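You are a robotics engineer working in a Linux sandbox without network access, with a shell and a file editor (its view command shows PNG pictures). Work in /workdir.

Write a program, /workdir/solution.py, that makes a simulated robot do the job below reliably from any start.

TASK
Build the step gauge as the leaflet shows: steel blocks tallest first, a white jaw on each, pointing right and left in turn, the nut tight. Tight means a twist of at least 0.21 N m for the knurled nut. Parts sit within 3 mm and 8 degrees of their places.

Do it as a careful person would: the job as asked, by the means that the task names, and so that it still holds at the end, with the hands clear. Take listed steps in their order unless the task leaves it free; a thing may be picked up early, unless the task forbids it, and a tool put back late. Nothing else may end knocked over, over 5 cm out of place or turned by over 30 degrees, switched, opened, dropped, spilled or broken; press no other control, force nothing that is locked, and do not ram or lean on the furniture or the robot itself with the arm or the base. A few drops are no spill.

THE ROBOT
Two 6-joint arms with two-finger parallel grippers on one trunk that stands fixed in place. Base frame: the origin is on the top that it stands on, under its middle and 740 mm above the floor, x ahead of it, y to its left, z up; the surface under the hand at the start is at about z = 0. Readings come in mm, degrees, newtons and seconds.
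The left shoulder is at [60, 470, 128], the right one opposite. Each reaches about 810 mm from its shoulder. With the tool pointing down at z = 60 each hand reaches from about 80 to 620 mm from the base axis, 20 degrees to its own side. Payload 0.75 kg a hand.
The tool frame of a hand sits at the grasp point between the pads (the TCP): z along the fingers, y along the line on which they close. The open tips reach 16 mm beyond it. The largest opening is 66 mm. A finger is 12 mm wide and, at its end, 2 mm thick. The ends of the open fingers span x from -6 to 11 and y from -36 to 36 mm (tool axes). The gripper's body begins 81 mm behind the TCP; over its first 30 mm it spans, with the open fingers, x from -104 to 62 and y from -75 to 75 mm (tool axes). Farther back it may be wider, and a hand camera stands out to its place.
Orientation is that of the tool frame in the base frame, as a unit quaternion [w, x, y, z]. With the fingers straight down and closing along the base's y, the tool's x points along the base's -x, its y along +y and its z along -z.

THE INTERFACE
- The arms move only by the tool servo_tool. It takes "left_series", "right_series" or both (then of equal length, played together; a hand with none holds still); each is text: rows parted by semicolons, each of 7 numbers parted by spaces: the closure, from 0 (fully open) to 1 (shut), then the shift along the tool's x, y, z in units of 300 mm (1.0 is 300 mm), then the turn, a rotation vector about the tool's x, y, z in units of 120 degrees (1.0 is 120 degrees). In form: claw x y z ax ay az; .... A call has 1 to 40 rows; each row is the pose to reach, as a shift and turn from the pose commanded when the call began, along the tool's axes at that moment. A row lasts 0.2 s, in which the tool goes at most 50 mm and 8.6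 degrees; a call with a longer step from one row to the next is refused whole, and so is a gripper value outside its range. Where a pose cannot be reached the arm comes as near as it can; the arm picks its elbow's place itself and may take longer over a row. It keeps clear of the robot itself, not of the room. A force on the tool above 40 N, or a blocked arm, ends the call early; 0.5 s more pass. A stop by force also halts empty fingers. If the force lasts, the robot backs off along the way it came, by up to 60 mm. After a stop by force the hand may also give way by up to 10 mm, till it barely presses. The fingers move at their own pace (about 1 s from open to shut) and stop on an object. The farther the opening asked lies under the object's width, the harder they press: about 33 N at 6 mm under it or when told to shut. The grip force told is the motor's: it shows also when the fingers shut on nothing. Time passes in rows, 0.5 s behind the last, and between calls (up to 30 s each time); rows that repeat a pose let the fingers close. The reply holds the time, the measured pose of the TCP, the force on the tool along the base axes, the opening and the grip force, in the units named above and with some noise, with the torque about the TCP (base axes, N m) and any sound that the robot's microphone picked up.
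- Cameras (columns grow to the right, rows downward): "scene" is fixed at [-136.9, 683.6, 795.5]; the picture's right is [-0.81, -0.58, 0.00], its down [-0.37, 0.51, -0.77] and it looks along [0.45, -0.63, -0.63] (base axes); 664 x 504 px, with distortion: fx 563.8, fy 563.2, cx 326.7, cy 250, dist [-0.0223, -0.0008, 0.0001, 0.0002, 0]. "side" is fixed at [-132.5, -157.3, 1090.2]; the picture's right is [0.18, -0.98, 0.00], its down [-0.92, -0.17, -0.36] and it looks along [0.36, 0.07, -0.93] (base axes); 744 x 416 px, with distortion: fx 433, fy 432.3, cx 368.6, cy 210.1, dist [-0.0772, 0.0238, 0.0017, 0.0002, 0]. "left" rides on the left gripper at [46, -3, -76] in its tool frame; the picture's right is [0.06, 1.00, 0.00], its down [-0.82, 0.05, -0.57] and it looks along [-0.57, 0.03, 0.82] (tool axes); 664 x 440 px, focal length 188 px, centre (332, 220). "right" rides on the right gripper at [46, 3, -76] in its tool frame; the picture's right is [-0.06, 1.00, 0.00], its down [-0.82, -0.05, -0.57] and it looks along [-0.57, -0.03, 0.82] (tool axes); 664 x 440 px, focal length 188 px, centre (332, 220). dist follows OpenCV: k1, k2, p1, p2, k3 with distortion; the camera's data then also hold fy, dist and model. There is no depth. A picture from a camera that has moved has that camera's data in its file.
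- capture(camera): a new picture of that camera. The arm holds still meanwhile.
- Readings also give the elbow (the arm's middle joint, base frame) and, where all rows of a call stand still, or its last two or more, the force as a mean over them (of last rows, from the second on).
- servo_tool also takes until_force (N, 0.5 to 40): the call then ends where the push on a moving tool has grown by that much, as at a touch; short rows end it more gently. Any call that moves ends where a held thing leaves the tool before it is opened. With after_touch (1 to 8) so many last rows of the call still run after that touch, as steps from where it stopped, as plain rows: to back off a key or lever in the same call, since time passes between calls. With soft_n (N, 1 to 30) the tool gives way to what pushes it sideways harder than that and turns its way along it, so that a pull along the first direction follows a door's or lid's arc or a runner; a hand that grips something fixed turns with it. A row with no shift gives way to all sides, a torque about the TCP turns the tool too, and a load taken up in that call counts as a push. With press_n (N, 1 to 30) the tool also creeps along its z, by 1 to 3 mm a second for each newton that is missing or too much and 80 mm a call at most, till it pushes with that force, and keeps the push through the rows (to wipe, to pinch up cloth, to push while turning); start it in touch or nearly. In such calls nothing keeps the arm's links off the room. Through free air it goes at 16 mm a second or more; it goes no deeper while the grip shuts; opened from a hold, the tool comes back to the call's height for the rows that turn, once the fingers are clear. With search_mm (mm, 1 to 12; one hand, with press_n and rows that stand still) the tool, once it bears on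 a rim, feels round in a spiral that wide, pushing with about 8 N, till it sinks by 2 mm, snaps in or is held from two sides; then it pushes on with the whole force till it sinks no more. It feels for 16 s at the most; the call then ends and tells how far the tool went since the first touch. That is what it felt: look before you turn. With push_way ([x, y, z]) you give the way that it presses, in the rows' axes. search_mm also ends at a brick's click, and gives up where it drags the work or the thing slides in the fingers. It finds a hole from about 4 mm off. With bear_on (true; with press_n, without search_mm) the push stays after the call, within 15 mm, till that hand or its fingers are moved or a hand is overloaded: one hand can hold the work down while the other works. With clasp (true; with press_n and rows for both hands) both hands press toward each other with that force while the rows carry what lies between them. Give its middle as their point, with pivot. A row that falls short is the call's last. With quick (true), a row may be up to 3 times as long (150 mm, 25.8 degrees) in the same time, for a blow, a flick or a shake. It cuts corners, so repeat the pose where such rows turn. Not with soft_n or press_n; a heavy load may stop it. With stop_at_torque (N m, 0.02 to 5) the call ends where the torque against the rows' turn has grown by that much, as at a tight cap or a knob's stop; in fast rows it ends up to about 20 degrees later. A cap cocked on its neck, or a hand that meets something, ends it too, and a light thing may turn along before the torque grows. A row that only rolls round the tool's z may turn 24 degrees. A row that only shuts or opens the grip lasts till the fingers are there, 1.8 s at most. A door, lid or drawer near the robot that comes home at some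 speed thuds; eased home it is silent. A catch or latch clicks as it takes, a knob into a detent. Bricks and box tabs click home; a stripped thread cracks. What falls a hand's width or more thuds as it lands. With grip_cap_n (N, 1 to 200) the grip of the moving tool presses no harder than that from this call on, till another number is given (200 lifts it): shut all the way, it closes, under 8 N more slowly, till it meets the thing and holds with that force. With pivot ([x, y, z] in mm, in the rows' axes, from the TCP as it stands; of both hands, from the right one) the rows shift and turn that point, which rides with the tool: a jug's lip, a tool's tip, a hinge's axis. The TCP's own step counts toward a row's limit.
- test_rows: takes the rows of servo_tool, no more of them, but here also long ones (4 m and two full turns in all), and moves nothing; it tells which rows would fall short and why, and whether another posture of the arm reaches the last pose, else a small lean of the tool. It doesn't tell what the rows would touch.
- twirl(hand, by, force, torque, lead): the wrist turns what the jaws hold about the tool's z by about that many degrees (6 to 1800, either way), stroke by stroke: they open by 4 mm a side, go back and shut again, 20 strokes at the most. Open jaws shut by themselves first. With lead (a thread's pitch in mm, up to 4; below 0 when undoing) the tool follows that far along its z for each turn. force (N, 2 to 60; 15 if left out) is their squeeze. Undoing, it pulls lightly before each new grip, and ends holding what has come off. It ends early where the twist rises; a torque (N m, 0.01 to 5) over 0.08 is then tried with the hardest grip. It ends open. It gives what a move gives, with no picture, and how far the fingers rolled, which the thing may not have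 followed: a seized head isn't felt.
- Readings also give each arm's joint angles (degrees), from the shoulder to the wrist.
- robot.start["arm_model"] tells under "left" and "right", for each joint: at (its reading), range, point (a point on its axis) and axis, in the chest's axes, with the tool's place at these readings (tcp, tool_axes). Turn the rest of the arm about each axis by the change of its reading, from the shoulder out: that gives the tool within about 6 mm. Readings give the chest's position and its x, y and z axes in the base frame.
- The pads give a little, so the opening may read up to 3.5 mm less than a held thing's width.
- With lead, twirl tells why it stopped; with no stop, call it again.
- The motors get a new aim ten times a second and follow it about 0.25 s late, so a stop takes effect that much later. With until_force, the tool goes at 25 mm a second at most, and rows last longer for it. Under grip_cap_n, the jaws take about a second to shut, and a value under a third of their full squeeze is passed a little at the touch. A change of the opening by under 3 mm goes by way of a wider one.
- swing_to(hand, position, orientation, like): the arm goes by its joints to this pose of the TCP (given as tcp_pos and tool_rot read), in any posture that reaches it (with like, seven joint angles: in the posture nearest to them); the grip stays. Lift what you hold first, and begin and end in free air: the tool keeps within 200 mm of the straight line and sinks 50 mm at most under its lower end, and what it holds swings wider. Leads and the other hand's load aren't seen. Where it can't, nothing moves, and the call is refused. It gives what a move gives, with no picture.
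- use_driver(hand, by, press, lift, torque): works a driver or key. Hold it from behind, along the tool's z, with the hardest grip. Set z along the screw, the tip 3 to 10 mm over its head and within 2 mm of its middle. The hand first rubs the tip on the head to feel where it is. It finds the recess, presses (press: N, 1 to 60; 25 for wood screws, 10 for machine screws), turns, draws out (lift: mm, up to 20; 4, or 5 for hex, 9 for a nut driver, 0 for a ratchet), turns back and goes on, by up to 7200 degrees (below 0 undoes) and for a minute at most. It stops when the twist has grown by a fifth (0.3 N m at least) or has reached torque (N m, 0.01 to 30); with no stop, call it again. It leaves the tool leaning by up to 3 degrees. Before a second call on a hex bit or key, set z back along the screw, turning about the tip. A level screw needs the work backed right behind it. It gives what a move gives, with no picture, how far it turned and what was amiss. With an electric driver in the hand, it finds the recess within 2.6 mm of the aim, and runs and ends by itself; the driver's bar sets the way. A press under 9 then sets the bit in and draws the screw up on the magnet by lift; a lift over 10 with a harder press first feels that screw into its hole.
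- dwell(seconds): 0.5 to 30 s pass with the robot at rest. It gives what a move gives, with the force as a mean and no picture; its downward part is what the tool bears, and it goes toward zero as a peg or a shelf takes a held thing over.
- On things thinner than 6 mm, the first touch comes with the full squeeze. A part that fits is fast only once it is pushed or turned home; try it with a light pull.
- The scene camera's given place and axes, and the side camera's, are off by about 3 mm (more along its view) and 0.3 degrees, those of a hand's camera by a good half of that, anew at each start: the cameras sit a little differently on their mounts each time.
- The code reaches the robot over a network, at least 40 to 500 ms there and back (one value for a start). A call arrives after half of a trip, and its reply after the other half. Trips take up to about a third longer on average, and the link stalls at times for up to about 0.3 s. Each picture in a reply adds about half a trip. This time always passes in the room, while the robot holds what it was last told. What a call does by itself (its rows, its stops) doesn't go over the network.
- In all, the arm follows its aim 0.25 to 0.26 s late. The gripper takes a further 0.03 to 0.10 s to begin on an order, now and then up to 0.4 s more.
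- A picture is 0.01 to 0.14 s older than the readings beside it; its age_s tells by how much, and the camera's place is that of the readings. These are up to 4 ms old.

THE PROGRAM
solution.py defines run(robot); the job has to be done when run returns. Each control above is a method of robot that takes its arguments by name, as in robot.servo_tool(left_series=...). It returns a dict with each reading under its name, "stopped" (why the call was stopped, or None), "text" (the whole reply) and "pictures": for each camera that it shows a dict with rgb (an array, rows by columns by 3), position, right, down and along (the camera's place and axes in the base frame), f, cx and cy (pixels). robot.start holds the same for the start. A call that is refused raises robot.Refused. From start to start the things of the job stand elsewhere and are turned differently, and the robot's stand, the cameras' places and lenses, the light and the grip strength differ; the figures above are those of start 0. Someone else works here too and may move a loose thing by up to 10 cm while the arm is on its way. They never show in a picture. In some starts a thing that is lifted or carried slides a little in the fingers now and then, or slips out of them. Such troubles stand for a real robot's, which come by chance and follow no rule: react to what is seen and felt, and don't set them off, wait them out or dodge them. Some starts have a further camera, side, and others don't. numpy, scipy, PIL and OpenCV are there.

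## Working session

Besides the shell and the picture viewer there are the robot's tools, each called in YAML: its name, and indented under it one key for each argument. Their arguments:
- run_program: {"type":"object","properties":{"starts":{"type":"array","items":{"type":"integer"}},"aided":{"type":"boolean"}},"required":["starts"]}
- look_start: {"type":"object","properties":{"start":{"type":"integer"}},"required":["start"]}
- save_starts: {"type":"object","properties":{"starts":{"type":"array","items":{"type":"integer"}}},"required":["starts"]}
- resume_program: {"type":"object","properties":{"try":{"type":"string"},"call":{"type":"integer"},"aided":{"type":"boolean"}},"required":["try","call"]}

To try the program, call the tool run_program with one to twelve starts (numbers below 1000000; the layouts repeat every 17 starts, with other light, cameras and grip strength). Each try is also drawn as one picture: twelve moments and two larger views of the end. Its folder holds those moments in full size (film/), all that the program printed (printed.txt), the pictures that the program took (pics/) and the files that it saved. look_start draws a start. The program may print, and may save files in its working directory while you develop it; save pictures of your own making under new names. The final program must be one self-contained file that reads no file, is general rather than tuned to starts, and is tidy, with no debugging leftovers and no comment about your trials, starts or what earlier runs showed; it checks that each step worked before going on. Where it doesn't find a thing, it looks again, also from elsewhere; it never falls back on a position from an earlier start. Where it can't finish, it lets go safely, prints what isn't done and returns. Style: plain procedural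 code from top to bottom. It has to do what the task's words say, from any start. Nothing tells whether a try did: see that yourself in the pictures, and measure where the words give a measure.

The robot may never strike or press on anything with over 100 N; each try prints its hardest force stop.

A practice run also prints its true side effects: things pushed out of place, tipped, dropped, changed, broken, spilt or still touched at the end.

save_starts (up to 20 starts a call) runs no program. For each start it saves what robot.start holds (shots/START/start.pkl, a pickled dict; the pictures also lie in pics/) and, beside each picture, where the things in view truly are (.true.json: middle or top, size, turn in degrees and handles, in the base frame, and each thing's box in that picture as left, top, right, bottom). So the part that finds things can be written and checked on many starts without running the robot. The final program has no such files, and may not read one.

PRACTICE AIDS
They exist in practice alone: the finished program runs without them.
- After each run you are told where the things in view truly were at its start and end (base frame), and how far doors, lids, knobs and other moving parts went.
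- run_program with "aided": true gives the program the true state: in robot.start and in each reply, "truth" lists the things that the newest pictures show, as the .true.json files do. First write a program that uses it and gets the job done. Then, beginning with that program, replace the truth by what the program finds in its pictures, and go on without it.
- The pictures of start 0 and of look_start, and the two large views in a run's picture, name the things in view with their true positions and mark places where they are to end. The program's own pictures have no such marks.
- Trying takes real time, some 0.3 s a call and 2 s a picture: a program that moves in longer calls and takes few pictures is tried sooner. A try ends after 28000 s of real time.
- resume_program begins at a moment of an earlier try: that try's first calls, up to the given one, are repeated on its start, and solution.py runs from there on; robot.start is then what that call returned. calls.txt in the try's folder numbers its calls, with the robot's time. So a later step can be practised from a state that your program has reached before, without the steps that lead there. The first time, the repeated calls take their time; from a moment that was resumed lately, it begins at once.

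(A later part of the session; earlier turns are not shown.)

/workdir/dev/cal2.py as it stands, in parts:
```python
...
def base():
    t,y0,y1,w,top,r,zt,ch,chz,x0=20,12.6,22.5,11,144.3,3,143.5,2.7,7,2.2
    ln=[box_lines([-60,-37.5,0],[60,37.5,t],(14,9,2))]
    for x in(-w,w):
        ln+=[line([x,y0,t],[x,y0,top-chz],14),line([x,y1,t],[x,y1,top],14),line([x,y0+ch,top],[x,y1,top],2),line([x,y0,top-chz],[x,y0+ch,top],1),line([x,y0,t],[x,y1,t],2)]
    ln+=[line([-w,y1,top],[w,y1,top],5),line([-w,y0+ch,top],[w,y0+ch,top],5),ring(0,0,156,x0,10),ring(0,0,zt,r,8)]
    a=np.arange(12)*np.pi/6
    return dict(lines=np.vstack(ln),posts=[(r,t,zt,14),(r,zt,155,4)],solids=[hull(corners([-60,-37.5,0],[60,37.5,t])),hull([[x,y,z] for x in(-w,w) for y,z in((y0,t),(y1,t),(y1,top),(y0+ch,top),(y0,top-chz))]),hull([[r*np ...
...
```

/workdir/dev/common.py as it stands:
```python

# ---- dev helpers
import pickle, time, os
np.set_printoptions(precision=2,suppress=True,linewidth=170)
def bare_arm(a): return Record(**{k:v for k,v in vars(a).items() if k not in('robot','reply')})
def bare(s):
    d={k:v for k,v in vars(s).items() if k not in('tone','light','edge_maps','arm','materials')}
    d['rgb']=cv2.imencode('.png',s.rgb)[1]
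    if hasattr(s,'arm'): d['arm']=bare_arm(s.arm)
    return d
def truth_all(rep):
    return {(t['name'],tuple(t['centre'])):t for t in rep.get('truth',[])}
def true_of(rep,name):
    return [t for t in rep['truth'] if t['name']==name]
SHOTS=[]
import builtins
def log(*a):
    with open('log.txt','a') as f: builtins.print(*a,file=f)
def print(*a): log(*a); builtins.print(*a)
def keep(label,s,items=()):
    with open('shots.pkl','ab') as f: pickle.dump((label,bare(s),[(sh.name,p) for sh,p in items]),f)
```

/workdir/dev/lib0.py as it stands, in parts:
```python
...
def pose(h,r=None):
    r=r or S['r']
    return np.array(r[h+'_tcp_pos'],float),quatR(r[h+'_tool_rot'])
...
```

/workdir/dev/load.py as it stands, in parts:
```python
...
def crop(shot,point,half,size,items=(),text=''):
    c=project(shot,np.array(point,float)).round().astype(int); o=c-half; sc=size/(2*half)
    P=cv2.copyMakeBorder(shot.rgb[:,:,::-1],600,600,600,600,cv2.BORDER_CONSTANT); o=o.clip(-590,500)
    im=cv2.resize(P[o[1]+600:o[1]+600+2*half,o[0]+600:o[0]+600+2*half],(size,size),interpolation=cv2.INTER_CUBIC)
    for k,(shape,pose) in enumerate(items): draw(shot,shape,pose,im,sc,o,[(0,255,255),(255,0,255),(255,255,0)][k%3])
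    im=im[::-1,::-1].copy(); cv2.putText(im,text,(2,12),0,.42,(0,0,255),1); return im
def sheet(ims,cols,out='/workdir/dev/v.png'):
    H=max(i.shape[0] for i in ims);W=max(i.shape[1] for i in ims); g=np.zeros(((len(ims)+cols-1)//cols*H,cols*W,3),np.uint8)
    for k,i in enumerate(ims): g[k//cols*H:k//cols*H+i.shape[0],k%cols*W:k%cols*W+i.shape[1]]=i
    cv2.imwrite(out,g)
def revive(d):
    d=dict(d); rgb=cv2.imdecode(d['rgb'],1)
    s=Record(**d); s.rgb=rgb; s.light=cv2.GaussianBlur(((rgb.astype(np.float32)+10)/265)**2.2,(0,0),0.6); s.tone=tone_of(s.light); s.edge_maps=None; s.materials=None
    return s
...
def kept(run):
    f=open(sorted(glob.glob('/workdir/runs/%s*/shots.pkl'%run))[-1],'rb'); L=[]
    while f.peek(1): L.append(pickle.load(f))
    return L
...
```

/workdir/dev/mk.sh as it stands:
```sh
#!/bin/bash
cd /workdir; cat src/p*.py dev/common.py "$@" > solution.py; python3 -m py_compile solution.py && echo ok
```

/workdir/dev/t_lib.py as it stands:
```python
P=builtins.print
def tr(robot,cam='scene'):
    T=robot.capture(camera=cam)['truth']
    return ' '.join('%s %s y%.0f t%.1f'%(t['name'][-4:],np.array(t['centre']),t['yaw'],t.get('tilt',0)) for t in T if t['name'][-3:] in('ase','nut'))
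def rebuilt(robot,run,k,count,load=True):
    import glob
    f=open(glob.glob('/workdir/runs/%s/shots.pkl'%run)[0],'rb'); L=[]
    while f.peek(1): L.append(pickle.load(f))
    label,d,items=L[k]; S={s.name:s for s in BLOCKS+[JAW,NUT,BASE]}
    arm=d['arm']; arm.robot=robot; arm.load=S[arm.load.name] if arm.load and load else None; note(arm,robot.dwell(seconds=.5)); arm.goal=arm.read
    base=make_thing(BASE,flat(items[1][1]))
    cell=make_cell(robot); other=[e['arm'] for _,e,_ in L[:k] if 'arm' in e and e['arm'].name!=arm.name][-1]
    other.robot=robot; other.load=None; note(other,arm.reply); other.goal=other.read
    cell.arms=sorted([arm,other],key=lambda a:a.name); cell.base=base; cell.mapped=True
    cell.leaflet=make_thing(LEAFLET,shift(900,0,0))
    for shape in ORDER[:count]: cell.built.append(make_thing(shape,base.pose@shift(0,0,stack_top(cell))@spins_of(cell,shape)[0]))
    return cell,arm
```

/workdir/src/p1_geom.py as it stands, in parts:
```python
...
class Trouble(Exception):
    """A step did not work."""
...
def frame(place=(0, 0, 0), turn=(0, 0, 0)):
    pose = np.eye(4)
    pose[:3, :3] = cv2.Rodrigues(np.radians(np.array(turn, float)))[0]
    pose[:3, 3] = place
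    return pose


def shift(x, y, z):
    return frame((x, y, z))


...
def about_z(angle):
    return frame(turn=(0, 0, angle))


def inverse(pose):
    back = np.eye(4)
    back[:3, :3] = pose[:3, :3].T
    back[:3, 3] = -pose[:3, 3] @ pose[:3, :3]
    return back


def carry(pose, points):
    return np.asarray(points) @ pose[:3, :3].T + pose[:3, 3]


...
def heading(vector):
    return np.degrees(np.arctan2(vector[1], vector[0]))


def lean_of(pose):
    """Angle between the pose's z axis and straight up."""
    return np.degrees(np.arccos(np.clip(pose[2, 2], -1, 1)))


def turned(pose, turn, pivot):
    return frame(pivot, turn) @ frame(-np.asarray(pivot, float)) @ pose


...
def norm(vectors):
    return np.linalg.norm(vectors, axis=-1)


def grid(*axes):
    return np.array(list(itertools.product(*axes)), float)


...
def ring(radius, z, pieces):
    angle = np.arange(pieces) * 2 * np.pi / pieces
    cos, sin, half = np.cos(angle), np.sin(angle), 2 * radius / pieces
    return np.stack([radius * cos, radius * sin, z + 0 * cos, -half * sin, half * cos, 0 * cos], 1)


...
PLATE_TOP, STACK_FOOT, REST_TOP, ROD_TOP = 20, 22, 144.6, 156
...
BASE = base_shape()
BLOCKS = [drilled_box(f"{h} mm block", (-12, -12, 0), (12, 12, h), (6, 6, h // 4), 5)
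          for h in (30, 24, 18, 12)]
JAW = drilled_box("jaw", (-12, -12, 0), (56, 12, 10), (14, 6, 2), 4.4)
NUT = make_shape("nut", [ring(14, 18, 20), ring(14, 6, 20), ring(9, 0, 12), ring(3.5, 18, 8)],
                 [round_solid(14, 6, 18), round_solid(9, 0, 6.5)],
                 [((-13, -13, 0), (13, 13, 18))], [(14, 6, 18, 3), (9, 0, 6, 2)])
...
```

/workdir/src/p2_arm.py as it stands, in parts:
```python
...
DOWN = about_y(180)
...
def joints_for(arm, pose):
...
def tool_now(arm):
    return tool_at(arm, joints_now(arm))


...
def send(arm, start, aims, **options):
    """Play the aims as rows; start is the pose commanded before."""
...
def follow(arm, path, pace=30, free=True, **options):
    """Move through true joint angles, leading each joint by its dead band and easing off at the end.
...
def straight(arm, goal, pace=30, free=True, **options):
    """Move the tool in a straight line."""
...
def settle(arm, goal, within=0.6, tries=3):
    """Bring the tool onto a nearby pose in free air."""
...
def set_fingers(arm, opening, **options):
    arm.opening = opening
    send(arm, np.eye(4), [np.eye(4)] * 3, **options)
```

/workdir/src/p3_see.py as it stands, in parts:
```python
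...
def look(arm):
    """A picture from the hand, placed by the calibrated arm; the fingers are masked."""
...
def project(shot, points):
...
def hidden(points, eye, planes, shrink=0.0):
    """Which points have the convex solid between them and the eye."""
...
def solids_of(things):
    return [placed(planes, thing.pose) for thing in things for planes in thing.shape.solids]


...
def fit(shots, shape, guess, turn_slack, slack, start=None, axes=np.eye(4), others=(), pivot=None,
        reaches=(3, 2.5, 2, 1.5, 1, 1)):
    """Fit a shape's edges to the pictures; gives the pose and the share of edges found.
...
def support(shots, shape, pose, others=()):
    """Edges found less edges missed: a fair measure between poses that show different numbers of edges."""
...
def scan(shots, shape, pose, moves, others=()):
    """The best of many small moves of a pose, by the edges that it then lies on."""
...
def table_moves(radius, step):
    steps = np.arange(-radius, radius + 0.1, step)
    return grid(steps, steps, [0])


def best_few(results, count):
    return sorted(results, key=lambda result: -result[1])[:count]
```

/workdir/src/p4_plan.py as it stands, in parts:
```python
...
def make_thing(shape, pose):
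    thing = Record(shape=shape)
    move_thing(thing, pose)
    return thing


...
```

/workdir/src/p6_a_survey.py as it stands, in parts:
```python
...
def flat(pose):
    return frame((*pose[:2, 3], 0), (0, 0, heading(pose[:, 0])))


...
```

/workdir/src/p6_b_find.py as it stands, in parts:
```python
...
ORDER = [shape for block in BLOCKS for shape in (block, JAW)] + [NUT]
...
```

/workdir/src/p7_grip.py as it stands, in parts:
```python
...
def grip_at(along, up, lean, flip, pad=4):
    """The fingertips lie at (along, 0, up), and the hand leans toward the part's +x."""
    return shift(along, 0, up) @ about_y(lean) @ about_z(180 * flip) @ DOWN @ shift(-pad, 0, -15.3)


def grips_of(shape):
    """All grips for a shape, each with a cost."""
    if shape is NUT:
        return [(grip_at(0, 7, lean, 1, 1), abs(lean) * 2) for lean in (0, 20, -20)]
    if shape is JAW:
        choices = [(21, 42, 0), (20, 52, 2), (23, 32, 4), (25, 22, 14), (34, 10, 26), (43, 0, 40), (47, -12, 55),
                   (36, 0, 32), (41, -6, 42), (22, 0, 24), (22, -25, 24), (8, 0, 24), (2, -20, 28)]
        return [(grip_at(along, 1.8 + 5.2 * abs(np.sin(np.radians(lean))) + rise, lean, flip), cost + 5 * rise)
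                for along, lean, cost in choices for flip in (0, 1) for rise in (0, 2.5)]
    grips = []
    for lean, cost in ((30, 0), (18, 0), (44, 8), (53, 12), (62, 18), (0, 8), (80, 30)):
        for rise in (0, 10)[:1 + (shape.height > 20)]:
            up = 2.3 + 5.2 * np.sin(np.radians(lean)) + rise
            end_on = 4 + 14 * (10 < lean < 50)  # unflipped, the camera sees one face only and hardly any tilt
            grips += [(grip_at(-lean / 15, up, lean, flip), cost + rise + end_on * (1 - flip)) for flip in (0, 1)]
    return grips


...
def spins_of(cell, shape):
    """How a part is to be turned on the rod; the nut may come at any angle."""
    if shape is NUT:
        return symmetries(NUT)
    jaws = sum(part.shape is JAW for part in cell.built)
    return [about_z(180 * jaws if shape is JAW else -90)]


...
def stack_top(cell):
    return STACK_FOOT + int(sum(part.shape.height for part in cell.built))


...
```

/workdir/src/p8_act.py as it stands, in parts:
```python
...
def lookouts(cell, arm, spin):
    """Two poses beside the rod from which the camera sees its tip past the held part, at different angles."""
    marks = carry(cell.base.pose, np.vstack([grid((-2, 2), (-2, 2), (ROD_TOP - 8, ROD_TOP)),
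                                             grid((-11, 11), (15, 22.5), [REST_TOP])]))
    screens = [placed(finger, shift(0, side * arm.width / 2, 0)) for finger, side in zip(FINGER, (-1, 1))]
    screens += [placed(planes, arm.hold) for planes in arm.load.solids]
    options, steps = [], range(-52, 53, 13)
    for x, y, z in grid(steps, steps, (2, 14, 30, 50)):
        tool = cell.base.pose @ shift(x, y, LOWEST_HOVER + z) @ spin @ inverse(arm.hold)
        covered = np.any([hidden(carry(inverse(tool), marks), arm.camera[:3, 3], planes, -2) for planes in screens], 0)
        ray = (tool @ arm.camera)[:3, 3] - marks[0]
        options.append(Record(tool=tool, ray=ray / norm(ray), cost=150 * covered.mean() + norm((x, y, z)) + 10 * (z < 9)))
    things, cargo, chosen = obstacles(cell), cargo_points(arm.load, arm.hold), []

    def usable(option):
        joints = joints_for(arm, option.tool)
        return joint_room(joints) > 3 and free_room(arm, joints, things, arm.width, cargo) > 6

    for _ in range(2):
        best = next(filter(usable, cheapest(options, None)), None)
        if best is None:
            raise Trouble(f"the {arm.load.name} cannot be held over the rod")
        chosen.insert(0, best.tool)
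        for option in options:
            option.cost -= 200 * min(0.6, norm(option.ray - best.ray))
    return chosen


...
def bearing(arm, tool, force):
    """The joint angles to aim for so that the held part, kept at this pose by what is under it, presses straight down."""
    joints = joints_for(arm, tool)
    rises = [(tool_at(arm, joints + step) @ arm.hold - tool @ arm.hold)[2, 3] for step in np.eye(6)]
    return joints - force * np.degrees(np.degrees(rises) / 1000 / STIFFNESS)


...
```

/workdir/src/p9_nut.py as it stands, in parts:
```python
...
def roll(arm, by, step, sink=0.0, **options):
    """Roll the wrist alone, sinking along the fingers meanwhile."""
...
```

```bash
cd /workdir && export OMP_NUM_THREADS=1 && cat > dev/hov.py <<'E'
exec(open('/workdir/dev/load.py').read())
S={s.name:s for s in BLOCKS+[JAW,NUT,BASE]}
RUNS=['032_start%d'%n for n in (54,56,58,59,62,66,69,70)]+['027_start51','027_start55']
def built_for(count):
    cell=Record(built=[],base=make_thing(BASE,np.eye(4)))
    for shape in ORDER[:count]: cell.built.append(make_thing(shape,shift(0,0,stack_top(cell))@spins_of(cell,shape)[0]))
    return cell.built
def hovers(run):
    count=0; out=[]
    for k,(label,d,items) in enumerate(kept(run)):
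        if label=='hover':
            while ORDER[count].name!=items[0][0]: count+=1
            out.append((k,count,d,items))
    return out
def joined(things):
    return Record(name='gauge',edges=np.vstack([np.hstack([carry(t.pose,t.shape.edges[:,:3]),t.shape.edges[:,3:]@t.pose[:3,:3].T]) for t in things]),
        solids=solids_of(things),posts=BASE.posts,middle=np.array([0,0,130.]))
def new_sight(shot,shape,guess,others):
    head=carry(guess,shape.middle)
    found=[scan([shot],shape,turned(guess,turn,head),table_moves(7,.75),others) for turn in grid((-1.2,0,1.2),(-1.2,0,1.2),(0,))]
    fits=[fit([shot],shape,guess,(1,1,1.5),(4,4,2),pose,others=others) for pose,_ in best_few(found,3)]
    return max(fits,key=lambda r:support([shot],shape,r[0],others))
if __name__=='__main__':
    R=[]; t0=time.time()
    for run in RUNS[int(sys.argv[1])::2]:
        for k,count,d,items in hovers(run):
            s=revive(d); old=items[1][1]; shape=joined([make_thing(BASE,np.eye(4))]+built_for(count))
            others=solids_of([Record(shape=S[items[0][0]],pose=items[0][1])])
            guess=flat(old); guess=frame((carry(old,(0,0,120))-carry(guess,(0,0,120)))*(1,1,0))@guess
            new,score=new_sight(s,shape,guess,others)
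            px=project(s,np.array([carry(old,(0,0,156)),carry(new,(0,0,156))]))
            R.append((run,k,count,old,new,score,norm(px[0]-px[1]),support([s],shape,old,others),support([s],shape,new,others),s.pose[:3,3]))
    pickle.dump(R,open('/tmp/hov%s.pkl'%sys.argv[1],'wb')); print(len(R),time.time()-t0)
E
(python3 dev/hov.py 0 & python3 dev/hov.py 1; wait); cat > /tmp/q.py <<'E'
exec(open('/workdir/dev/hov.py').read().split("if __name__")[0])
R=pickle.load(open('/tmp/hov0.pkl','rb'))+pickle.load(open('/tmp/hov1.pkl','rb'))
for c in range(9):
    r=[x for x in R if x[2]==c]; print(c,len(r),'score',np.percentile([x[5] for x in r],(0,10,50)),'dpx',np.percentile([x[6] for x in r],(50,90,100)),'sup',np.mean([x[7] for x in r]).round(),np.mean([x[8] for x in r]).round(),'lean',np.percentile([lean_of(x[4]) for x in r],(50,90,100)))
for j in (3,4):
    m=[];z=[];dd=[]
    for a,b in zip(R,R[1:]):
        if a[0]==b[0] and a[1]+1==b[1]:
            ta,tb=carry(a[j],(0,0,156)),carry(b[j],(0,0,156)); n=np.cross(ta-a[9],tb-b[9]); m.append(abs((ta-tb)@n/norm(n))); dd.append(ta-tb)
    print('cross',np.percentile(m,(50,90,100)),'diff',np.percentile(np.abs(dd),(50,90,100),axis=0).T.round(1).tolist())
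ims=[]
for x in sorted(R,key=lambda x:-x[6])[:12]:
    s=revive(kept(x[0])[x[1]][1]); shape=joined([make_thing(BASE,np.eye(4))]+built_for(x[2]))
    tip=Record(edges=ring(2.2,156,8),solids=[],posts=[(3,147,155,3)])
    ims.append(crop(s,carry(x[4],(0,0,145)),45,330,[(shape,x[4]),(tip,x[3])],'%s %d c%d %.1f'%(x[0][-2:],x[1],x[2],x[6])))
sheet(ims,4)
E
python3 /tmp/q.py
```

```text
118 19.776038885116577
108 20.343339204788208
0 22 score [0.63 0.69 0.81] dpx [0.02 0.57 3.15] sup 41.0 42.0 lean [0.32 0.5  0.96]
1 20 score [0.64 0.69 0.76] dpx [0.19 0.38 0.52] sup 66.0 67.0 lean [0.32 0.66 1.03]
2 26 score [0.67 0.7  0.76] dpx [0.2  0.68 1.9 ] sup 63.0 68.0 lean [0.32 0.58 0.67]
3 26 score [0.69 0.74 0.8 ] dpx [0.2  0.45 0.98] sup 98.0 110.0 lean [0.43 0.82 0.97]
4 22 score [0.62 0.7  0.76] dpx [0.29 0.52 0.7 ] sup 86.0 95.0 lean [0.33 0.61 1.56]
5 32 score [0.64 0.72 0.76] dpx [0.42 1.26 3.62] sup 78.0 88.0 lean [0.51 0.74 0.93]
6 34 score [0.69 0.7  0.74] dpx [0.41 0.67 1.  ] sup 79.0 115.0 lean [0.31 0.52 0.59]
7 22 score [0.61 0.71 0.78] dpx [0.34 1.02 2.86] sup 114.0 129.0 lean [0.33 0.94 1.57]
8 22 score [0.61 0.65 0.73] dpx [1.05 2.87 3.64] sup 75.0 97.0 lean [0.5  1.53 2.8 ]
cross [0.28 0.81 1.8 ] diff [[0.6, 1.5, 3.9], [0.7, 1.6, 3.9], [0.8, 1.7, 3.5]]
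cross [0.29 0.86 1.8 ] diff [[0.5, 1.5, 2.6], [0.5, 1.7, 5.8], [0.6, 1.5, 2.8]]
```

View /workdir/dev/v.png

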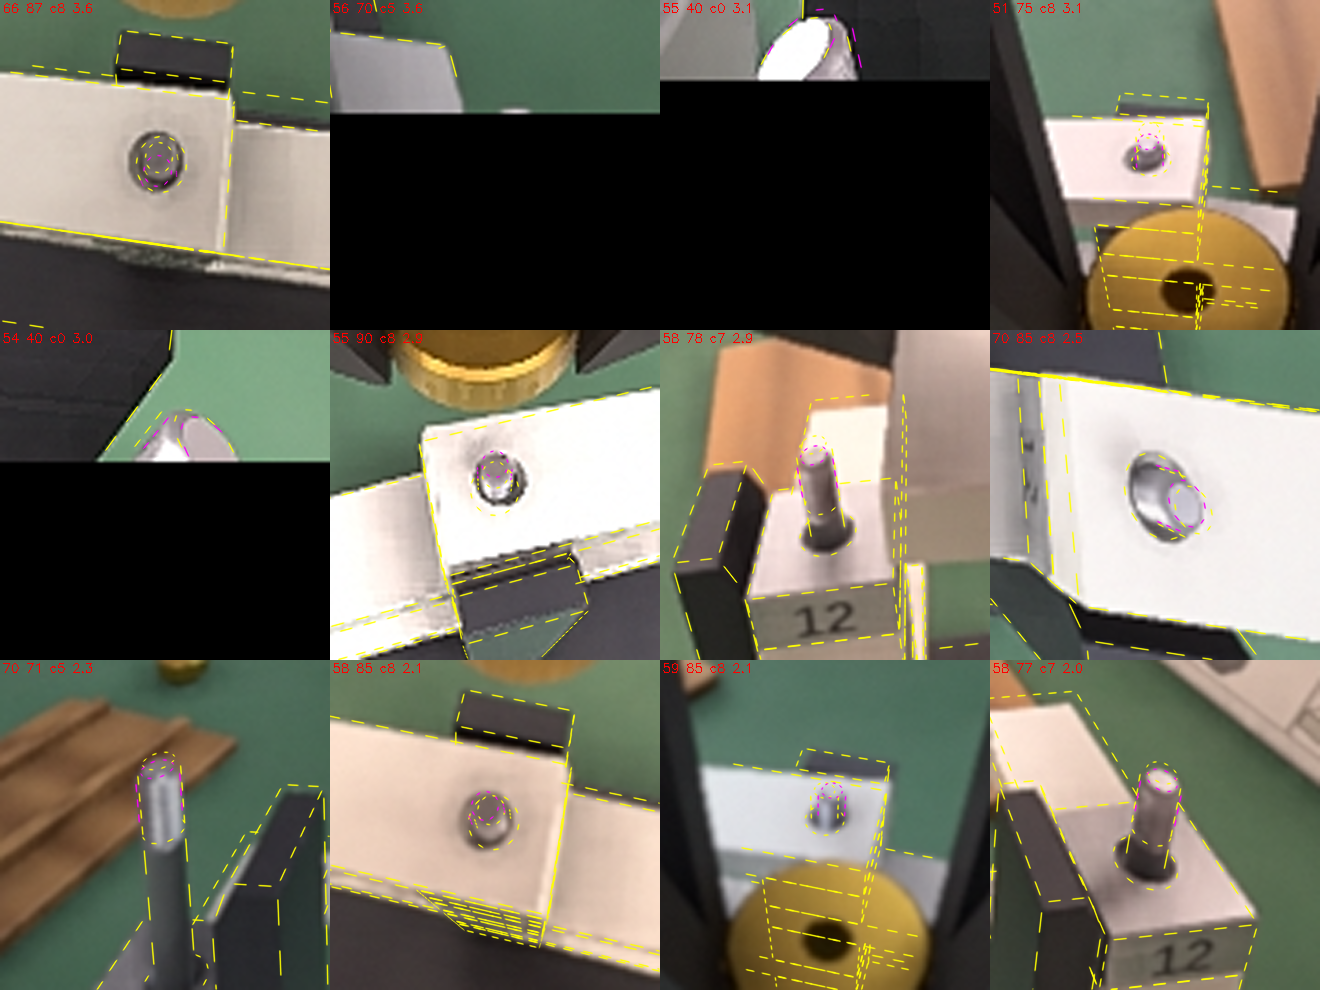

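```bash
cd /workdir && cat > dev/t_66.py <<'E'
def run(robot):
    cell,arm=rebuilt(robot,'032_start66',87,8)
    P(arm.reply[arm.name+'_tcp_pos'],arm.read,arm.width,(arm.hold[:3,3]).round(1),tr(robot)); s=look(arm); keep('seat',s)
    for k in range(4):
        roll(arm,38,15)
        P(arm.reply[arm.name+'_tcp_pos'],arm.read.round(1),arm.reply[arm.name+'_force'],arm.reply[arm.name+'_moment'],tr(robot))
    keep('seat',look(arm))
    z=tool_now(arm)[2,3]; straight(arm,shift(0,0,6)@tool_now(arm),pace=3); P('pull',tool_now(arm)[2,3]-z,arm.reply[arm.name+'_force'],tr(robot))
E
dev/mk.sh dev/t_lib.py dev/t_66.py
```

```text
ok
```

resume_program:
  try: "runs/032_start66"
  call: 625
  aided: true

```text
start 66: the program ran to its end; ended at 1398 s after 14 calls; force stops 0; side effects: sg nut is still touched; picture: runs/038_start66/film.png
truly, at the start (base frame, mm): step gauge base middle [338.0, -53.0, 78.0], turned 39.0 degrees; thirty millimetre block middle [283.0, 182.0, 27.0], turned -159.0 degrees; ceramic jaw middle [227.0, -284.0, 9.0], turned 52.0 degrees; twenty-four millimetre block middle [350.0, 320.0, 12.0], turned -148.0 degrees; ceramic jaw middle [296.0, -153.0, 5.0], turned 180.0 degrees; eighteen millimetre block middle [401.0, 350.0, 9.0], turned -44.0 degrees; ceramic jaw middle [382.0, -263.0, 21.0], turned -74.0 degrees; twelve millimetre block middle [228.0, 244.0, 18.0], turned -161.0 degrees; ceramic jaw middle [424.0, -220.0, 21.0], turned -82.0 degrees; knurled nut middle [251.0, -403.0, 9.0], turned -102.0 degrees; jaw board middle [358.0, -270.0, 8.0], turned -74.0 degrees; block board middle [255.0, 205.0, 6.0], turned -93.0 degrees
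truly, at the end (base frame, mm): step gauge base middle [338.0, -53.0, 78.0], turned 39.0 degrees; thirty millimetre block middle [338.0, -53.0, 37.0], turned -141.0 degrees; ceramic jaw middle [355.0, -39.0, 119.0], turned 40.0 degrees; twenty-four millimetre block middle [338.0, -53.0, 74.0], turned -141.0 degrees; ceramic jaw middle [321.0, -67.0, 140.0], turned -141.0 degrees; eighteen millimetre block middle [339.0, -53.0, 105.0], turned 129.0 degrees; ceramic jaw middle [321.0, -66.0, 91.0], turned -142.0 degrees; twelve millimetre block middle [339.0, -53.0, 130.0], turned 39.0 degrees; ceramic jaw middle [355.0, -39.0, 57.0], turned 39.0 degrees; knurled nut middle [336.0, -53.0, 175.0], turned -177.0 degrees; jaw board middle [358.0, -270.0, 8.0], turned -74.0 degrees; block board middle [255.0, 205.0, 6.0], turned -93.0 degrees; step gauge leaflet middle [632.0, 83.0, 133.0], turned -78.0 degrees
[335.3, -55.4, 178.8] [ 55.29  29.22  57.34   2.81  93.64 -86.72] 26.5 [ 1.9 -0.3 22.5] base [338. -53.  78.] y39 t0.0  nut [341. -56. 165.] y-25 t1.0
[335.1, -55.9, 179.4] [ 55.3  29.2  57.3   2.8  93.8 -48.8] [1.4, 2.1, -0.8] [-0.1, 0.06, 0.02] base [338. -53.  78.] y39 t0.0  nut [339. -57. 166.] y-63 t1.0
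[335.1, -55.9, 179.6] [ 55.3  29.3  57.1   2.8  94.  -10.9] [1.1, 0.9, -0.8] [-0.07, -0.01, 0.02] base [338. -53.  78.] y39 t0.0  nut [337. -57. 166.] y-101 t0.0
[334.9, -55.8, 180.7] [55.3 29.1 57.2  2.9 93.9 27. ] [1.8, 1.9, -0.2] [-0.12, 0.09, 0.03] base [338. -53.  78.] y39 t0.0  nut [336. -55. 167.] y-139 t1.0
[335.7, -55.8, 181.5] [55.3 29.2 56.9  2.7 94.  65.2] [-0.8, 0.5, 0.0] [-0.11, 0.03, 0.04] base [338. -53.  78.] y39 t0.0  nut [336. -54. 167.] y-177 t1.0
pull 6.924308931664996 [-3.4, -4.0, -2.6] base [338. -53.  78.] y39 t0.0  nut [336. -53. 175.] y-177 t1.0
```

```bash
cd /workdir && export OMP_NUM_THREADS=1 && python3 - <<'E'
s=open('dev/hov.py').read()
s=s.replace("shape=joined([make_thing(BASE,np.eye(4))]+built_for(count))\n","shape=joined([make_thing(BASE,np.eye(4))])\n")
s=s.replace("others=solids_of([Record(shape=S[items[0][0]],pose=items[0][1])])","others=solids_of([Record(shape=S[items[0][0]],pose=items[0][1])]+[Record(shape=t.shape,pose=old@t.pose) for t in built_for(count)])")
open('dev/hov.py','w').write(s)
s=open('/tmp/q.py').read()
s=s.replace("shape=joined([make_thing(BASE,np.eye(4))]+built_for(x[2]))","shape=Record(edges=BASE.edges[BASE.edges[:,2]>144],solids=BASE.solids,posts=[(3,147,155,3)])").replace("tip=Record(edges=ring(2.2,156,8),solids=[],posts=[(3,147,155,3)])","tip=shape").replace("45,330","30,330").replace("sorted(R,key=lambda x:-x[6])[:12]","sorted([x for x in R if x[2]>5],key=lambda x:-x[6])[:8]")
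open('/tmp/q.py','w').write(s)
E
(python3 dev/hov.py 0 & python3 dev/hov.py 1; wait); python3 /tmp/q.py
```

```text
108 12.446455478668213
118 13.777193307876587
0 22 score [0.63 0.69 0.81] dpx [0.02 0.57 3.15] sup 41.0 42.0 lean [0.32 0.5  0.96]
1 20 score [0.6  0.66 0.75] dpx [0.03 0.05 0.18] sup 50.0 50.0 lean [0.23 0.67 1.03]
2 26 score [0.68 0.7  0.78] dpx [0.02 0.68 1.9 ] sup 44.0 44.0 lean [0.26 0.48 0.73]
3 26 score [0.61 0.69 0.79] dpx [0.03 0.12 0.52] sup 51.0 52.0 lean [0.32 0.53 0.63]
4 22 score [0.62 0.7  0.78] dpx [0.05 0.42 4.82] sup 37.0 37.0 lean [0.31 0.46 0.74]
5 32 score [0.65 0.69 0.74] dpx [0.04 0.27 3.49] sup 37.0 38.0 lean [0.37 0.71 1.42]
6 34 score [0.64 0.69 0.77] dpx [0.11 0.42 0.92] sup 28.0 29.0 lean [0.36 0.76 0.99]
7 22 score [0.61 0.7  0.76] dpx [0.04 0.23 0.6 ] sup 38.0 38.0 lean [0.31 1.1  1.42]
8 22 score [0.61 0.64 0.74] dpx [0.15 0.8  5.38] sup 28.0 29.0 lean [0.52 0.96 1.52]
cross [0.28 0.81 1.8 ] diff [[0.6, 1.5, 3.9], [0.7, 1.6, 3.9], [0.8, 1.7, 3.5]]
cross [0.3  0.81 1.53] diff [[0.6, 1.4, 3.3], [0.7, 1.5, 3.8], [0.6, 1.5, 2.8]]
```

View /workdir/dev/v.png

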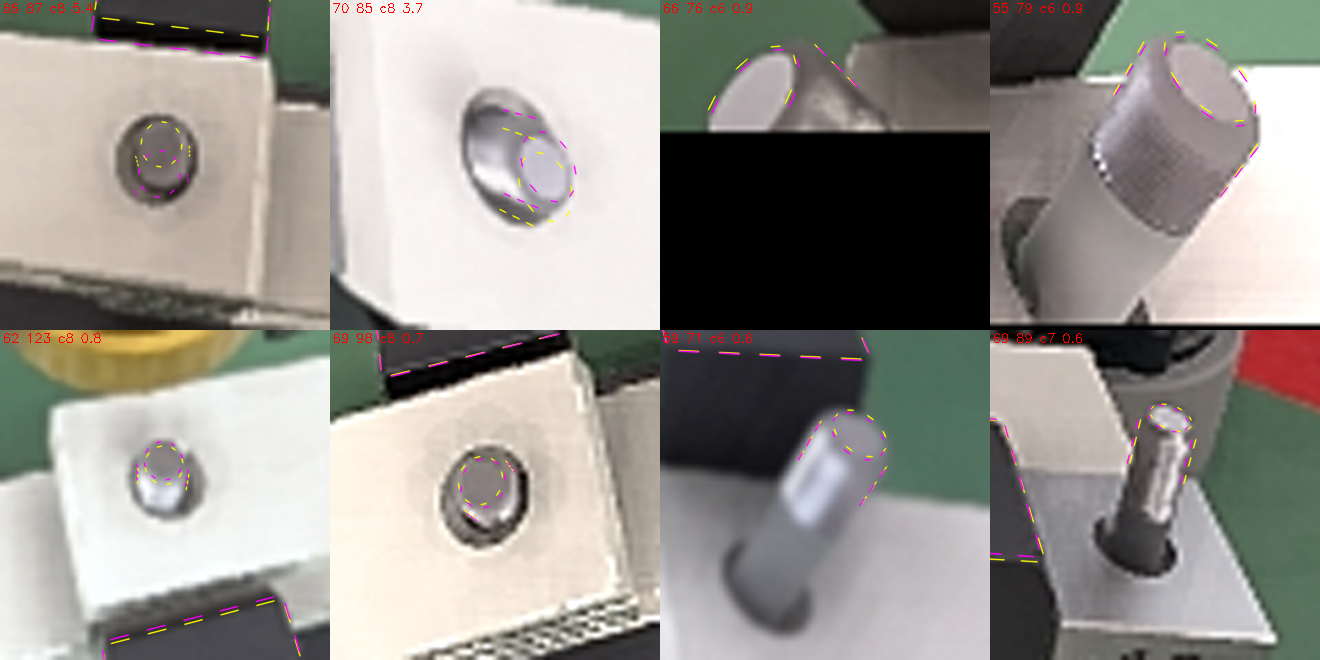

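```bash
cd /workdir && export OMP_NUM_THREADS=1 && python3 - <<'E'
s=open('dev/hov.py').read()
s=s.replace("shape=joined([make_thing(BASE,np.eye(4))])\n","shape=gauge(count)\n")
s=s.replace("others=solids_of([Record(shape=S[items[0][0]],pose=items[0][1])]+[Record(shape=t.shape,pose=old@t.pose) for t in built_for(count)])","others=solids_of([Record(shape=S[items[0][0]],pose=items[0][1])])")
s=s.replace("def new_sight","""def gauge(count):
    shape=joined([make_thing(BASE,np.eye(4))]+built_for(count)); e=shape.edges[len(BASE.edges):]
    top=22+sum(s.height for s in ORDER[:count])
    shape.edges=np.vstack([BASE.edges,e[(e[:,2]>top-.5)&(np.abs(e[:,0])<16)]]); return shape
def new_sight""")
open('dev/hov.py','w').write(s)
s=open('/tmp/q.py').read()
s=s.replace("if x[2]>5],key=lambda x:-x[6])[:8]","if x[2]>6],key=lambda x:-x[6])[:12]").replace("30,330","22,264").replace("sheet(ims,4)","sheet(ims,4)")
open('/tmp/q.py','w').write(s)
E
(python3 dev/hov.py 0 & python3 dev/hov.py 1; wait); python3 /tmp/q.py
```

```text
108 12.388061285018921
118 13.803681373596191
0 22 score [0.63 0.69 0.81] dpx [0.02 0.57 3.15] sup 41.0 42.0 lean [0.32 0.5  0.96]
1 20 score [0.63 0.68 0.76] dpx [0.11 0.28 0.35] sup 59.0 60.0 lean [0.32 0.67 1.03]
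2 26 score [0.68 0.7  0.78] dpx [0.09 0.72 1.9 ] sup 51.0 52.0 lean [0.24 0.44 0.65]
3 26 score [0.63 0.7  0.8 ] dpx [0.17 0.43 0.93] sup 64.0 66.0 lean [0.31 0.67 0.73]
4 22 score [0.62 0.7  0.78] dpx [0.16 0.36 0.69] sup 47.0 48.0 lean [0.32 0.66 0.97]
5 32 score [0.6  0.69 0.74] dpx [0.32 1.19 2.93] sup 47.0 49.0 lean [0.46 0.67 1.04]
6 34 score [0.65 0.71 0.76] dpx [0.21 0.5  0.74] sup 36.0 38.0 lean [0.33 0.81 0.99]
7 22 score [0.65 0.68 0.77] dpx [0.34 0.8  1.05] sup 52.0 54.0 lean [0.29 0.66 1.08]
8 22 score [0.63 0.66 0.76] dpx [0.77 3.43 5.29] sup 37.0 41.0 lean [0.54 0.93 1.42]
cross [0.28 0.81 1.8 ] diff [[0.6, 1.5, 3.9], [0.7, 1.6, 3.9], [0.8, 1.7, 3.5]]
cross [0.26 0.87 1.64] diff [[0.6, 1.6, 3.2], [0.7, 1.7, 4.4], [0.7, 1.6, 3.3]]
```

View /workdir/dev/v.png

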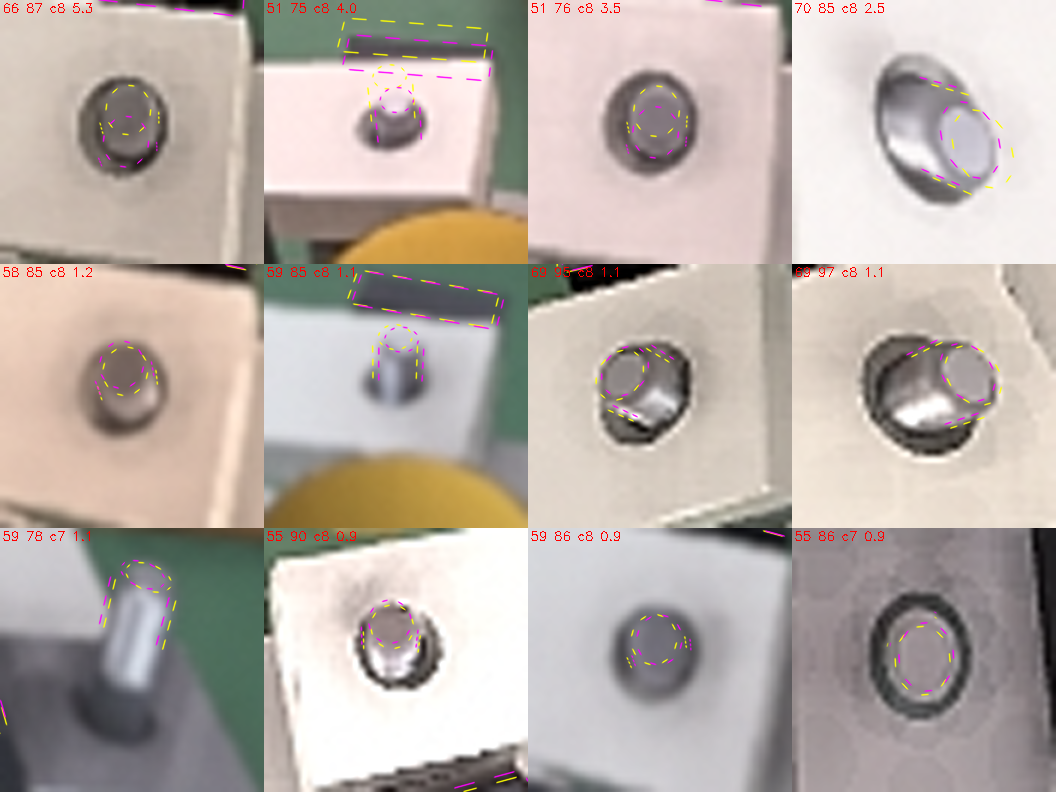

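```bash
cd /workdir && python3 - <<'E'
def sub(p,a,b):
    s=open(p).read(); assert s.count(a)==1,(p,a,s.count(a)); open(p,'w').write(s.replace(a,b))
sub('src/p7_grip.py','for lean in (0, 20, -20)]','for lean in (0, 20, -20, 35, -35)]')
sub('src/p8_act.py','''        covered = np.any([hidden(carry(inverse(tool), marks), arm.camera[:3, 3], planes, -2) for planes in screens], 0)
        ray = (tool @ arm.camera)[:3, 3] - marks[0]
        options.append(Record(tool=tool, ray=ray / norm(ray), cost=150 * covered.mean() + norm((x, y, z)) + 10 * (z < 9)))
''','''        covered = np.any([hidden(carry(inverse(tool), marks), arm.camera[:3, 3], planes, -2) for planes in screens], 0)
        across, down, along = carry(inverse(tool @ arm.camera), marks).T
        covered |= (np.abs(across) > 1.6 * along) | (np.abs(down) > 1.05 * along)
        ray = (tool @ arm.camera)[:3, 3] - marks[0]
        ray /= norm(ray)
        steep = max(0, ray[2] - 0.88) * (arm.load is NUT)  # from straight above, the last jaw's edges mislead
        options.append(Record(tool=tool, ray=ray, cost=150 * covered.mean() + 1000 * steep + norm((x, y, z)) + 10 * (z < 9)))
''')
E
cat > dev/t_62.py <<'E'
def roll(arm, by, step=15, **options):
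    count = int(abs(by) / step) + 1
    rows = [about_z(by * k / count) for k in range(1, count + 1)]
    goal=arm.goal
    done = send(arm, np.eye(4), rows + rows[-1:] * 2, **options)
    arm.goal = np.append(goal[:5], arm.read[5])
    return done
def bear_down(arm, force):
    follow(arm, [bearing(arm, tool_now(arm), force)], pace=5, free=False)
def run(robot):
    cell,arm=rebuilt(robot,'032_start62',132,8)
    def show(tag): P(tag,arm.reply[arm.name+'_tcp_pos'],'J6 %.0f'%arm.read[5],arm.reply[arm.name+'_force'],arm.reply[arm.name+'_moment'][2],tr(robot))
    show('start')
    goal=frame((*carry(cell.base.pose,(1.0,0.2,0))[:2],167.5),(0,0,heading(-tool_now(arm)[:,0])))@DOWN
    settle(arm,goal,within=.9); set_fingers(arm,0); arm.hold=shift(0,0,10); show('shut %.1f'%arm.width)
    bear_down(arm,15); show('bear')
    P(roll(arm,40,5,stop_at_torque=.1),arm.reply['stopped']); show('stop')
    for k in range(9):
        roll(arm,6,5); show('step')
        if arm.reply[arm.name+'_moment'][2]>.55: break
    roll(arm,-2,4); bear_down(arm,0); show('eased'); set_fingers(arm,50); show('open')
E
dev/mk.sh dev/t_lib.py dev/t_62.py
```

```text
ok
```

resume_program:
  try: "runs/032_start62"
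  call: 1012
  aided: true

```text
start 62: the program ran to its end; ended at 2499 s after 34 calls; force stops 0; side effects: none; picture: runs/039_start62/film.png
truly, at the start (base frame, mm): step gauge base middle [217.0, 40.0, 78.0], turned 54.0 degrees; thirty millimetre block middle [485.0, 253.0, 12.0], turned -140.0 degrees; ceramic jaw middle [212.0, -155.0, 5.0], turned -42.0 degrees; twenty-four millimetre block middle [245.0, 310.0, 12.0], turned 24.0 degrees; ceramic jaw middle [313.0, -234.0, 13.0], turned -122.0 degrees; eighteen millimetre block middle [466.0, 351.0, 15.0], turned 92.0 degrees; ceramic jaw middle [424.0, -214.0, 15.0], turned 162.0 degrees; twelve millimetre block middle [301.0, 205.0, 6.0], turned 75.0 degrees; ceramic jaw middle [448.0, -82.0, 5.0], turned -27.0 degrees; knurled nut middle [341.0, -319.0, 9.0], turned 150.0 degrees; jaw board middle [359.0, -170.0, 8.0], turned -85.0 degrees; step gauge leaflet middle [627.0, 39.0, 133.0], turned -90.0 degrees; block board middle [381.0, 349.0, 6.0], turned -78.0 degrees
truly, at the end (base frame, mm): step gauge base middle [217.0, 41.0, 78.0], turned 54.0 degrees; thirty millimetre block middle [216.0, 41.0, 37.0], turned 53.0 degrees; ceramic jaw middle [230.0, 59.0, 119.0], turned 53.0 degrees; twenty-four millimetre block middle [216.0, 41.0, 74.0], turned -37.0 degrees; ceramic jaw middle [204.0, 23.0, 91.0], turned -126.0 degrees; eighteen millimetre block middle [217.0, 41.0, 105.0], turned -126.0 degrees; ceramic jaw middle [230.0, 59.0, 57.0], turned 53.0 degrees; twelve millimetre block middle [217.0, 41.0, 130.0], turned -38.0 degrees; ceramic jaw middle [203.0, 24.0, 141.0], turned -128.0 degrees; knurled nut middle [217.0, 41.0, 155.0], turned -13.0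 degrees; jaw board middle [359.0, -170.0, 8.0], turned -85.0 degrees; block board middle [381.0, 349.0, 6.0], turned -78.0 degrees; step gauge leaflet middle [627.0, 39.0, 133.0], turned -90.0 degrees
start [213.7, 45.1, 169.1] J6 -151 [1.5, 5.6, 1.8] -0.02 base [217.  41.  78.] y54 t0.0  nut [217.  41. 155.] y61 t0.0
shut 26.7 [214.7, 46.1, 169.0] J6 -151 [-1.3, -4.2, 0.4] 0.01 base [217.  41.  78.] y54 t0.0  nut [217.  41. 155.] y61 t0.0
bear [214.6, 46.3, 161.9] J6 -151 [0.8, -1.1, 8.5] -0.08 base [217.  41.  78.] y54 t0.0  nut [217.  41. 155.] y63 t0.0
False stopped in row 10 (right hand): the torque grew by the amount asked; the commanded pose is now the measured one
stop [215.5, 45.4, 161.7] J6 -116 [1.2, 8.0, 6.7] -0.11 base [217.  41.  78.] y54 t0.0  nut [217.  41. 155.] y28 t0.0
step [215.5, 45.3, 161.7] J6 -112 [0.9, 2.1, 2.6] 0.15 base [217.  41.  78.] y54 t0.0  nut [217.  41. 155.] y24 t0.0
step [215.5, 45.0, 161.7] J6 -106 [0.6, 0.6, 0.8] 0.15 base [217.  41.  78.] y54 t0.0  nut [217.  41. 155.] y17 t0.0
step [215.4, 44.7, 161.7] J6 -100 [0.4, 3.1, 3.5] 0.12 base [217.  41.  78.] y54 t0.0  nut [217.  41. 155.] y12 t0.0
step [215.4, 44.5, 161.7] J6 -94 [-3.6, -12.4, -5.9] 0.15 base [217.  41.  78.] y54 t0.0  nut [217.  41. 155.] y6 t0.0
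step [215.3, 44.3, 161.7] J6 -88 [-2.3, -7.8, -1.5] 0.19 base [217.  41.  78.] y54 t0.0  nut [217.  41. 155.] y0 t0.0
step [215.6, 44.1, 161.8] J6 -82 [1.0, 4.1, 5.3] 0.17 base [217.  41.  78.] y54 t0.0  nut [217.  41. 155.] y-5 t0.0
step [216.0, 43.7, 161.7] J6 -77 [-2.0, -9.3, -1.7] 0.26 base [217.  41.  78.] y54 t0.0  nut [217.  41. 155.] y-8 t0.0
step [216.2, 43.3, 161.7] J6 -71 [-2.9, -11.2, -2.8] 0.27 base [217.  41.  78.] y54 t0.0  nut [217.  41. 155.] y-13 t0.0
step [216.9, 42.1, 161.7] J6 -64 [-1.3, -5.4, 2.4] 0.12 base [217.  41.  78.] y54 t0.0  nut [217.  41. 155.] y-13 t0.0
eased [216.8, 41.6, 162.2] J6 -65 [0.1, 0.5, -14.4] 0.01 base [216.  41.  78.] y54 t0.0  nut [216.  41. 155.] y-13 t0.0
open [217.4, 42.7, 166.2] J6 -65 [-0.2, 2.4, -3.9] -0.03 base [217.  41.  78.] y54 t0.0  nut [217.  41. 155.] y-13 t0.0
```

```bash
cd /workdir && cat > src/p9_nut.py <<'E'


# ---------------------------------------------------------------- the nut

TIGHT, ENOUGH = 0.33, 0.27  # N m at the wrist, aimed for and least: the 0.21 asked for, plus the wrist's friction
ROLL_END = 152
NUT_TOP = ROD_TOP + 15


def roll_to(arm, angle):
    """Roll the wrist alone."""
    by = angle - arm.read[5]
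    count = int(abs(by) / 22) + 1
    rows = [about_z(by * (k + 1) / count) for k in range(count)]
    send(arm, np.eye(4), rows + rows[-1:] * 2)
    arm.goal = arm.read


def turn_nut(arm, nut, by, **options):
    """Turn the held nut clockwise about its own axis."""
    tool, arm.goal = tool_now(arm), arm.read
    angles = np.linspace(0, by, int(abs(by) / 18) + 2)[1:]
    path = [joints_for(arm, turned(tool, (0, 0, -angle), nut[:3, 3])) for angle in angles]
    return follow(arm, path, free=False, **options)


def can_turn_on(arm, nut, width):
    """The wrist has room left, the nut isn't creeping out of the pads, and the hand isn't dragging the gauge."""
    drift = norm((tool_now(arm) @ arm.hold - nut)[:2, 3])
    return arm.read[5] < ROLL_END - 8 and arm.width > width - 0.8 and drift < 3


def run_down(arm, nut):
    """One stroke; True if the nut still runs freely."""
    width = arm.width
    while can_turn_on(arm, nut, width):
        if not turn_nut(arm, nut, min(76, ROLL_END - arm.read[5]), stop_at_torque=0.1):
            return False
        log('     J6 %.0f'%arm.read[5],(tool_now(arm)@arm.hold-nut)[:3,3].round(1),arm.width,arm.reply[arm.name+'_moment'][2],arm.reply[arm.name+'_force']) #DEV
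    return True


def draw_tight(arm, nut):
    """Turn on in small steps; gives the highest twist that two of them in a row have met."""
    width, twists, best = arm.width, [0], 0
    while len(twists) < 10 and best < TIGHT and twists[-1] > best - 0.1 and can_turn_on(arm, nut, width):
        turn_nut(arm, nut, 6)
        twists.append(arm.reply[arm.name + "_moment"][2])
        best = max(best, np.mean(twists[-2:]))
        log('     J6 %.0f'%arm.read[5],(tool_now(arm)@arm.hold-nut)[:3,3].round(1),arm.width,arm.reply[arm.name+'_moment'][2],arm.reply[arm.name+'_force']) #DEV
    turn_nut(arm, nut, -2)
    return best


def over_nut(arm, nut, height):
    """The hand upright, at its present roll, with the middle of the pads over the nut and the tips at this height."""
    return frame((*nut[:2, 3], 0), (0, 0, heading(tool_now(arm)[:, 0]))) @ grip_at(0, height, 0, 1)


def let_go_of_nut(arm, nut):
    set_fingers(arm, 50)
    straight(arm, over_nut(arm, nut, NUT_TOP + 5), pace=8)


def sight_nut(arm, nut):
    """Roll back over the nut, with two pictures on the way; gives its pose."""
    shots, steps = [], np.arange(-12, 12.1, 1.5)
    for angle in (90 - ROLL_END, -ROLL_END):
        roll_to(arm, angle)
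        shots.append(look(arm))
    start, _ = scan(shots, NUT, nut, grid(steps, steps, range(-6, 7, 2)))
    pose, score = fit(shots, NUT, start, 0.5, 4, reaches=(4, 3, 2, 1.5, 1, 1))
    log('   nut %.2f'%score,(pose-nut)[:2,3].round(1),'z %.1f'%pose[2,3],'t',arm.reply['t']); [keep('nut',s,[(NUT,pose),(NUT,nut)]) for s in shots] #DEV
    if score < 0.5:
        raise Trouble("the nut is not to be seen on the rod")
    return frame(pose[:3, 3])


def take_hold_of_nut(arm, nut):
    tool = over_nut(arm, nut, nut[2, 3] + 6)
    straight(arm, over_nut(arm, nut, NUT_TOP + 3), pace=8)
    straight(arm, tool, pace=6)
    settle(arm, tool, within=1.3)
    set_fingers(arm, 0)
    arm.hold = inverse(tool_now(arm)) @ nut
    log('     hold',arm.hold[:3,3].round(1),arm.width) #DEV
    if not 23 < arm.width < 30:
        raise Trouble("the fingers have missed the nut")
E
cat > dev/t_62.py <<'E'
log=P
def run(robot):
    cell,arm=rebuilt(robot,'032_start62',132,8)
    nut=cell.base.pose@shift(0,0,146)
    for k in range(3):
        let_go_of_nut(arm,nut); nut=sight_nut(arm,nut); take_hold_of_nut(arm,nut); P(tr(robot))
        if k==0: P(run_down(arm,nut),arm.read[5],tr(robot))
        else:
            globals()['TIGHT']=.6
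            P(draw_tight(arm,nut),tr(robot))
    let_go_of_nut(arm,nut)
E
dev/mk.sh dev/t_lib.py dev/t_62.py
```

```text
ok
```

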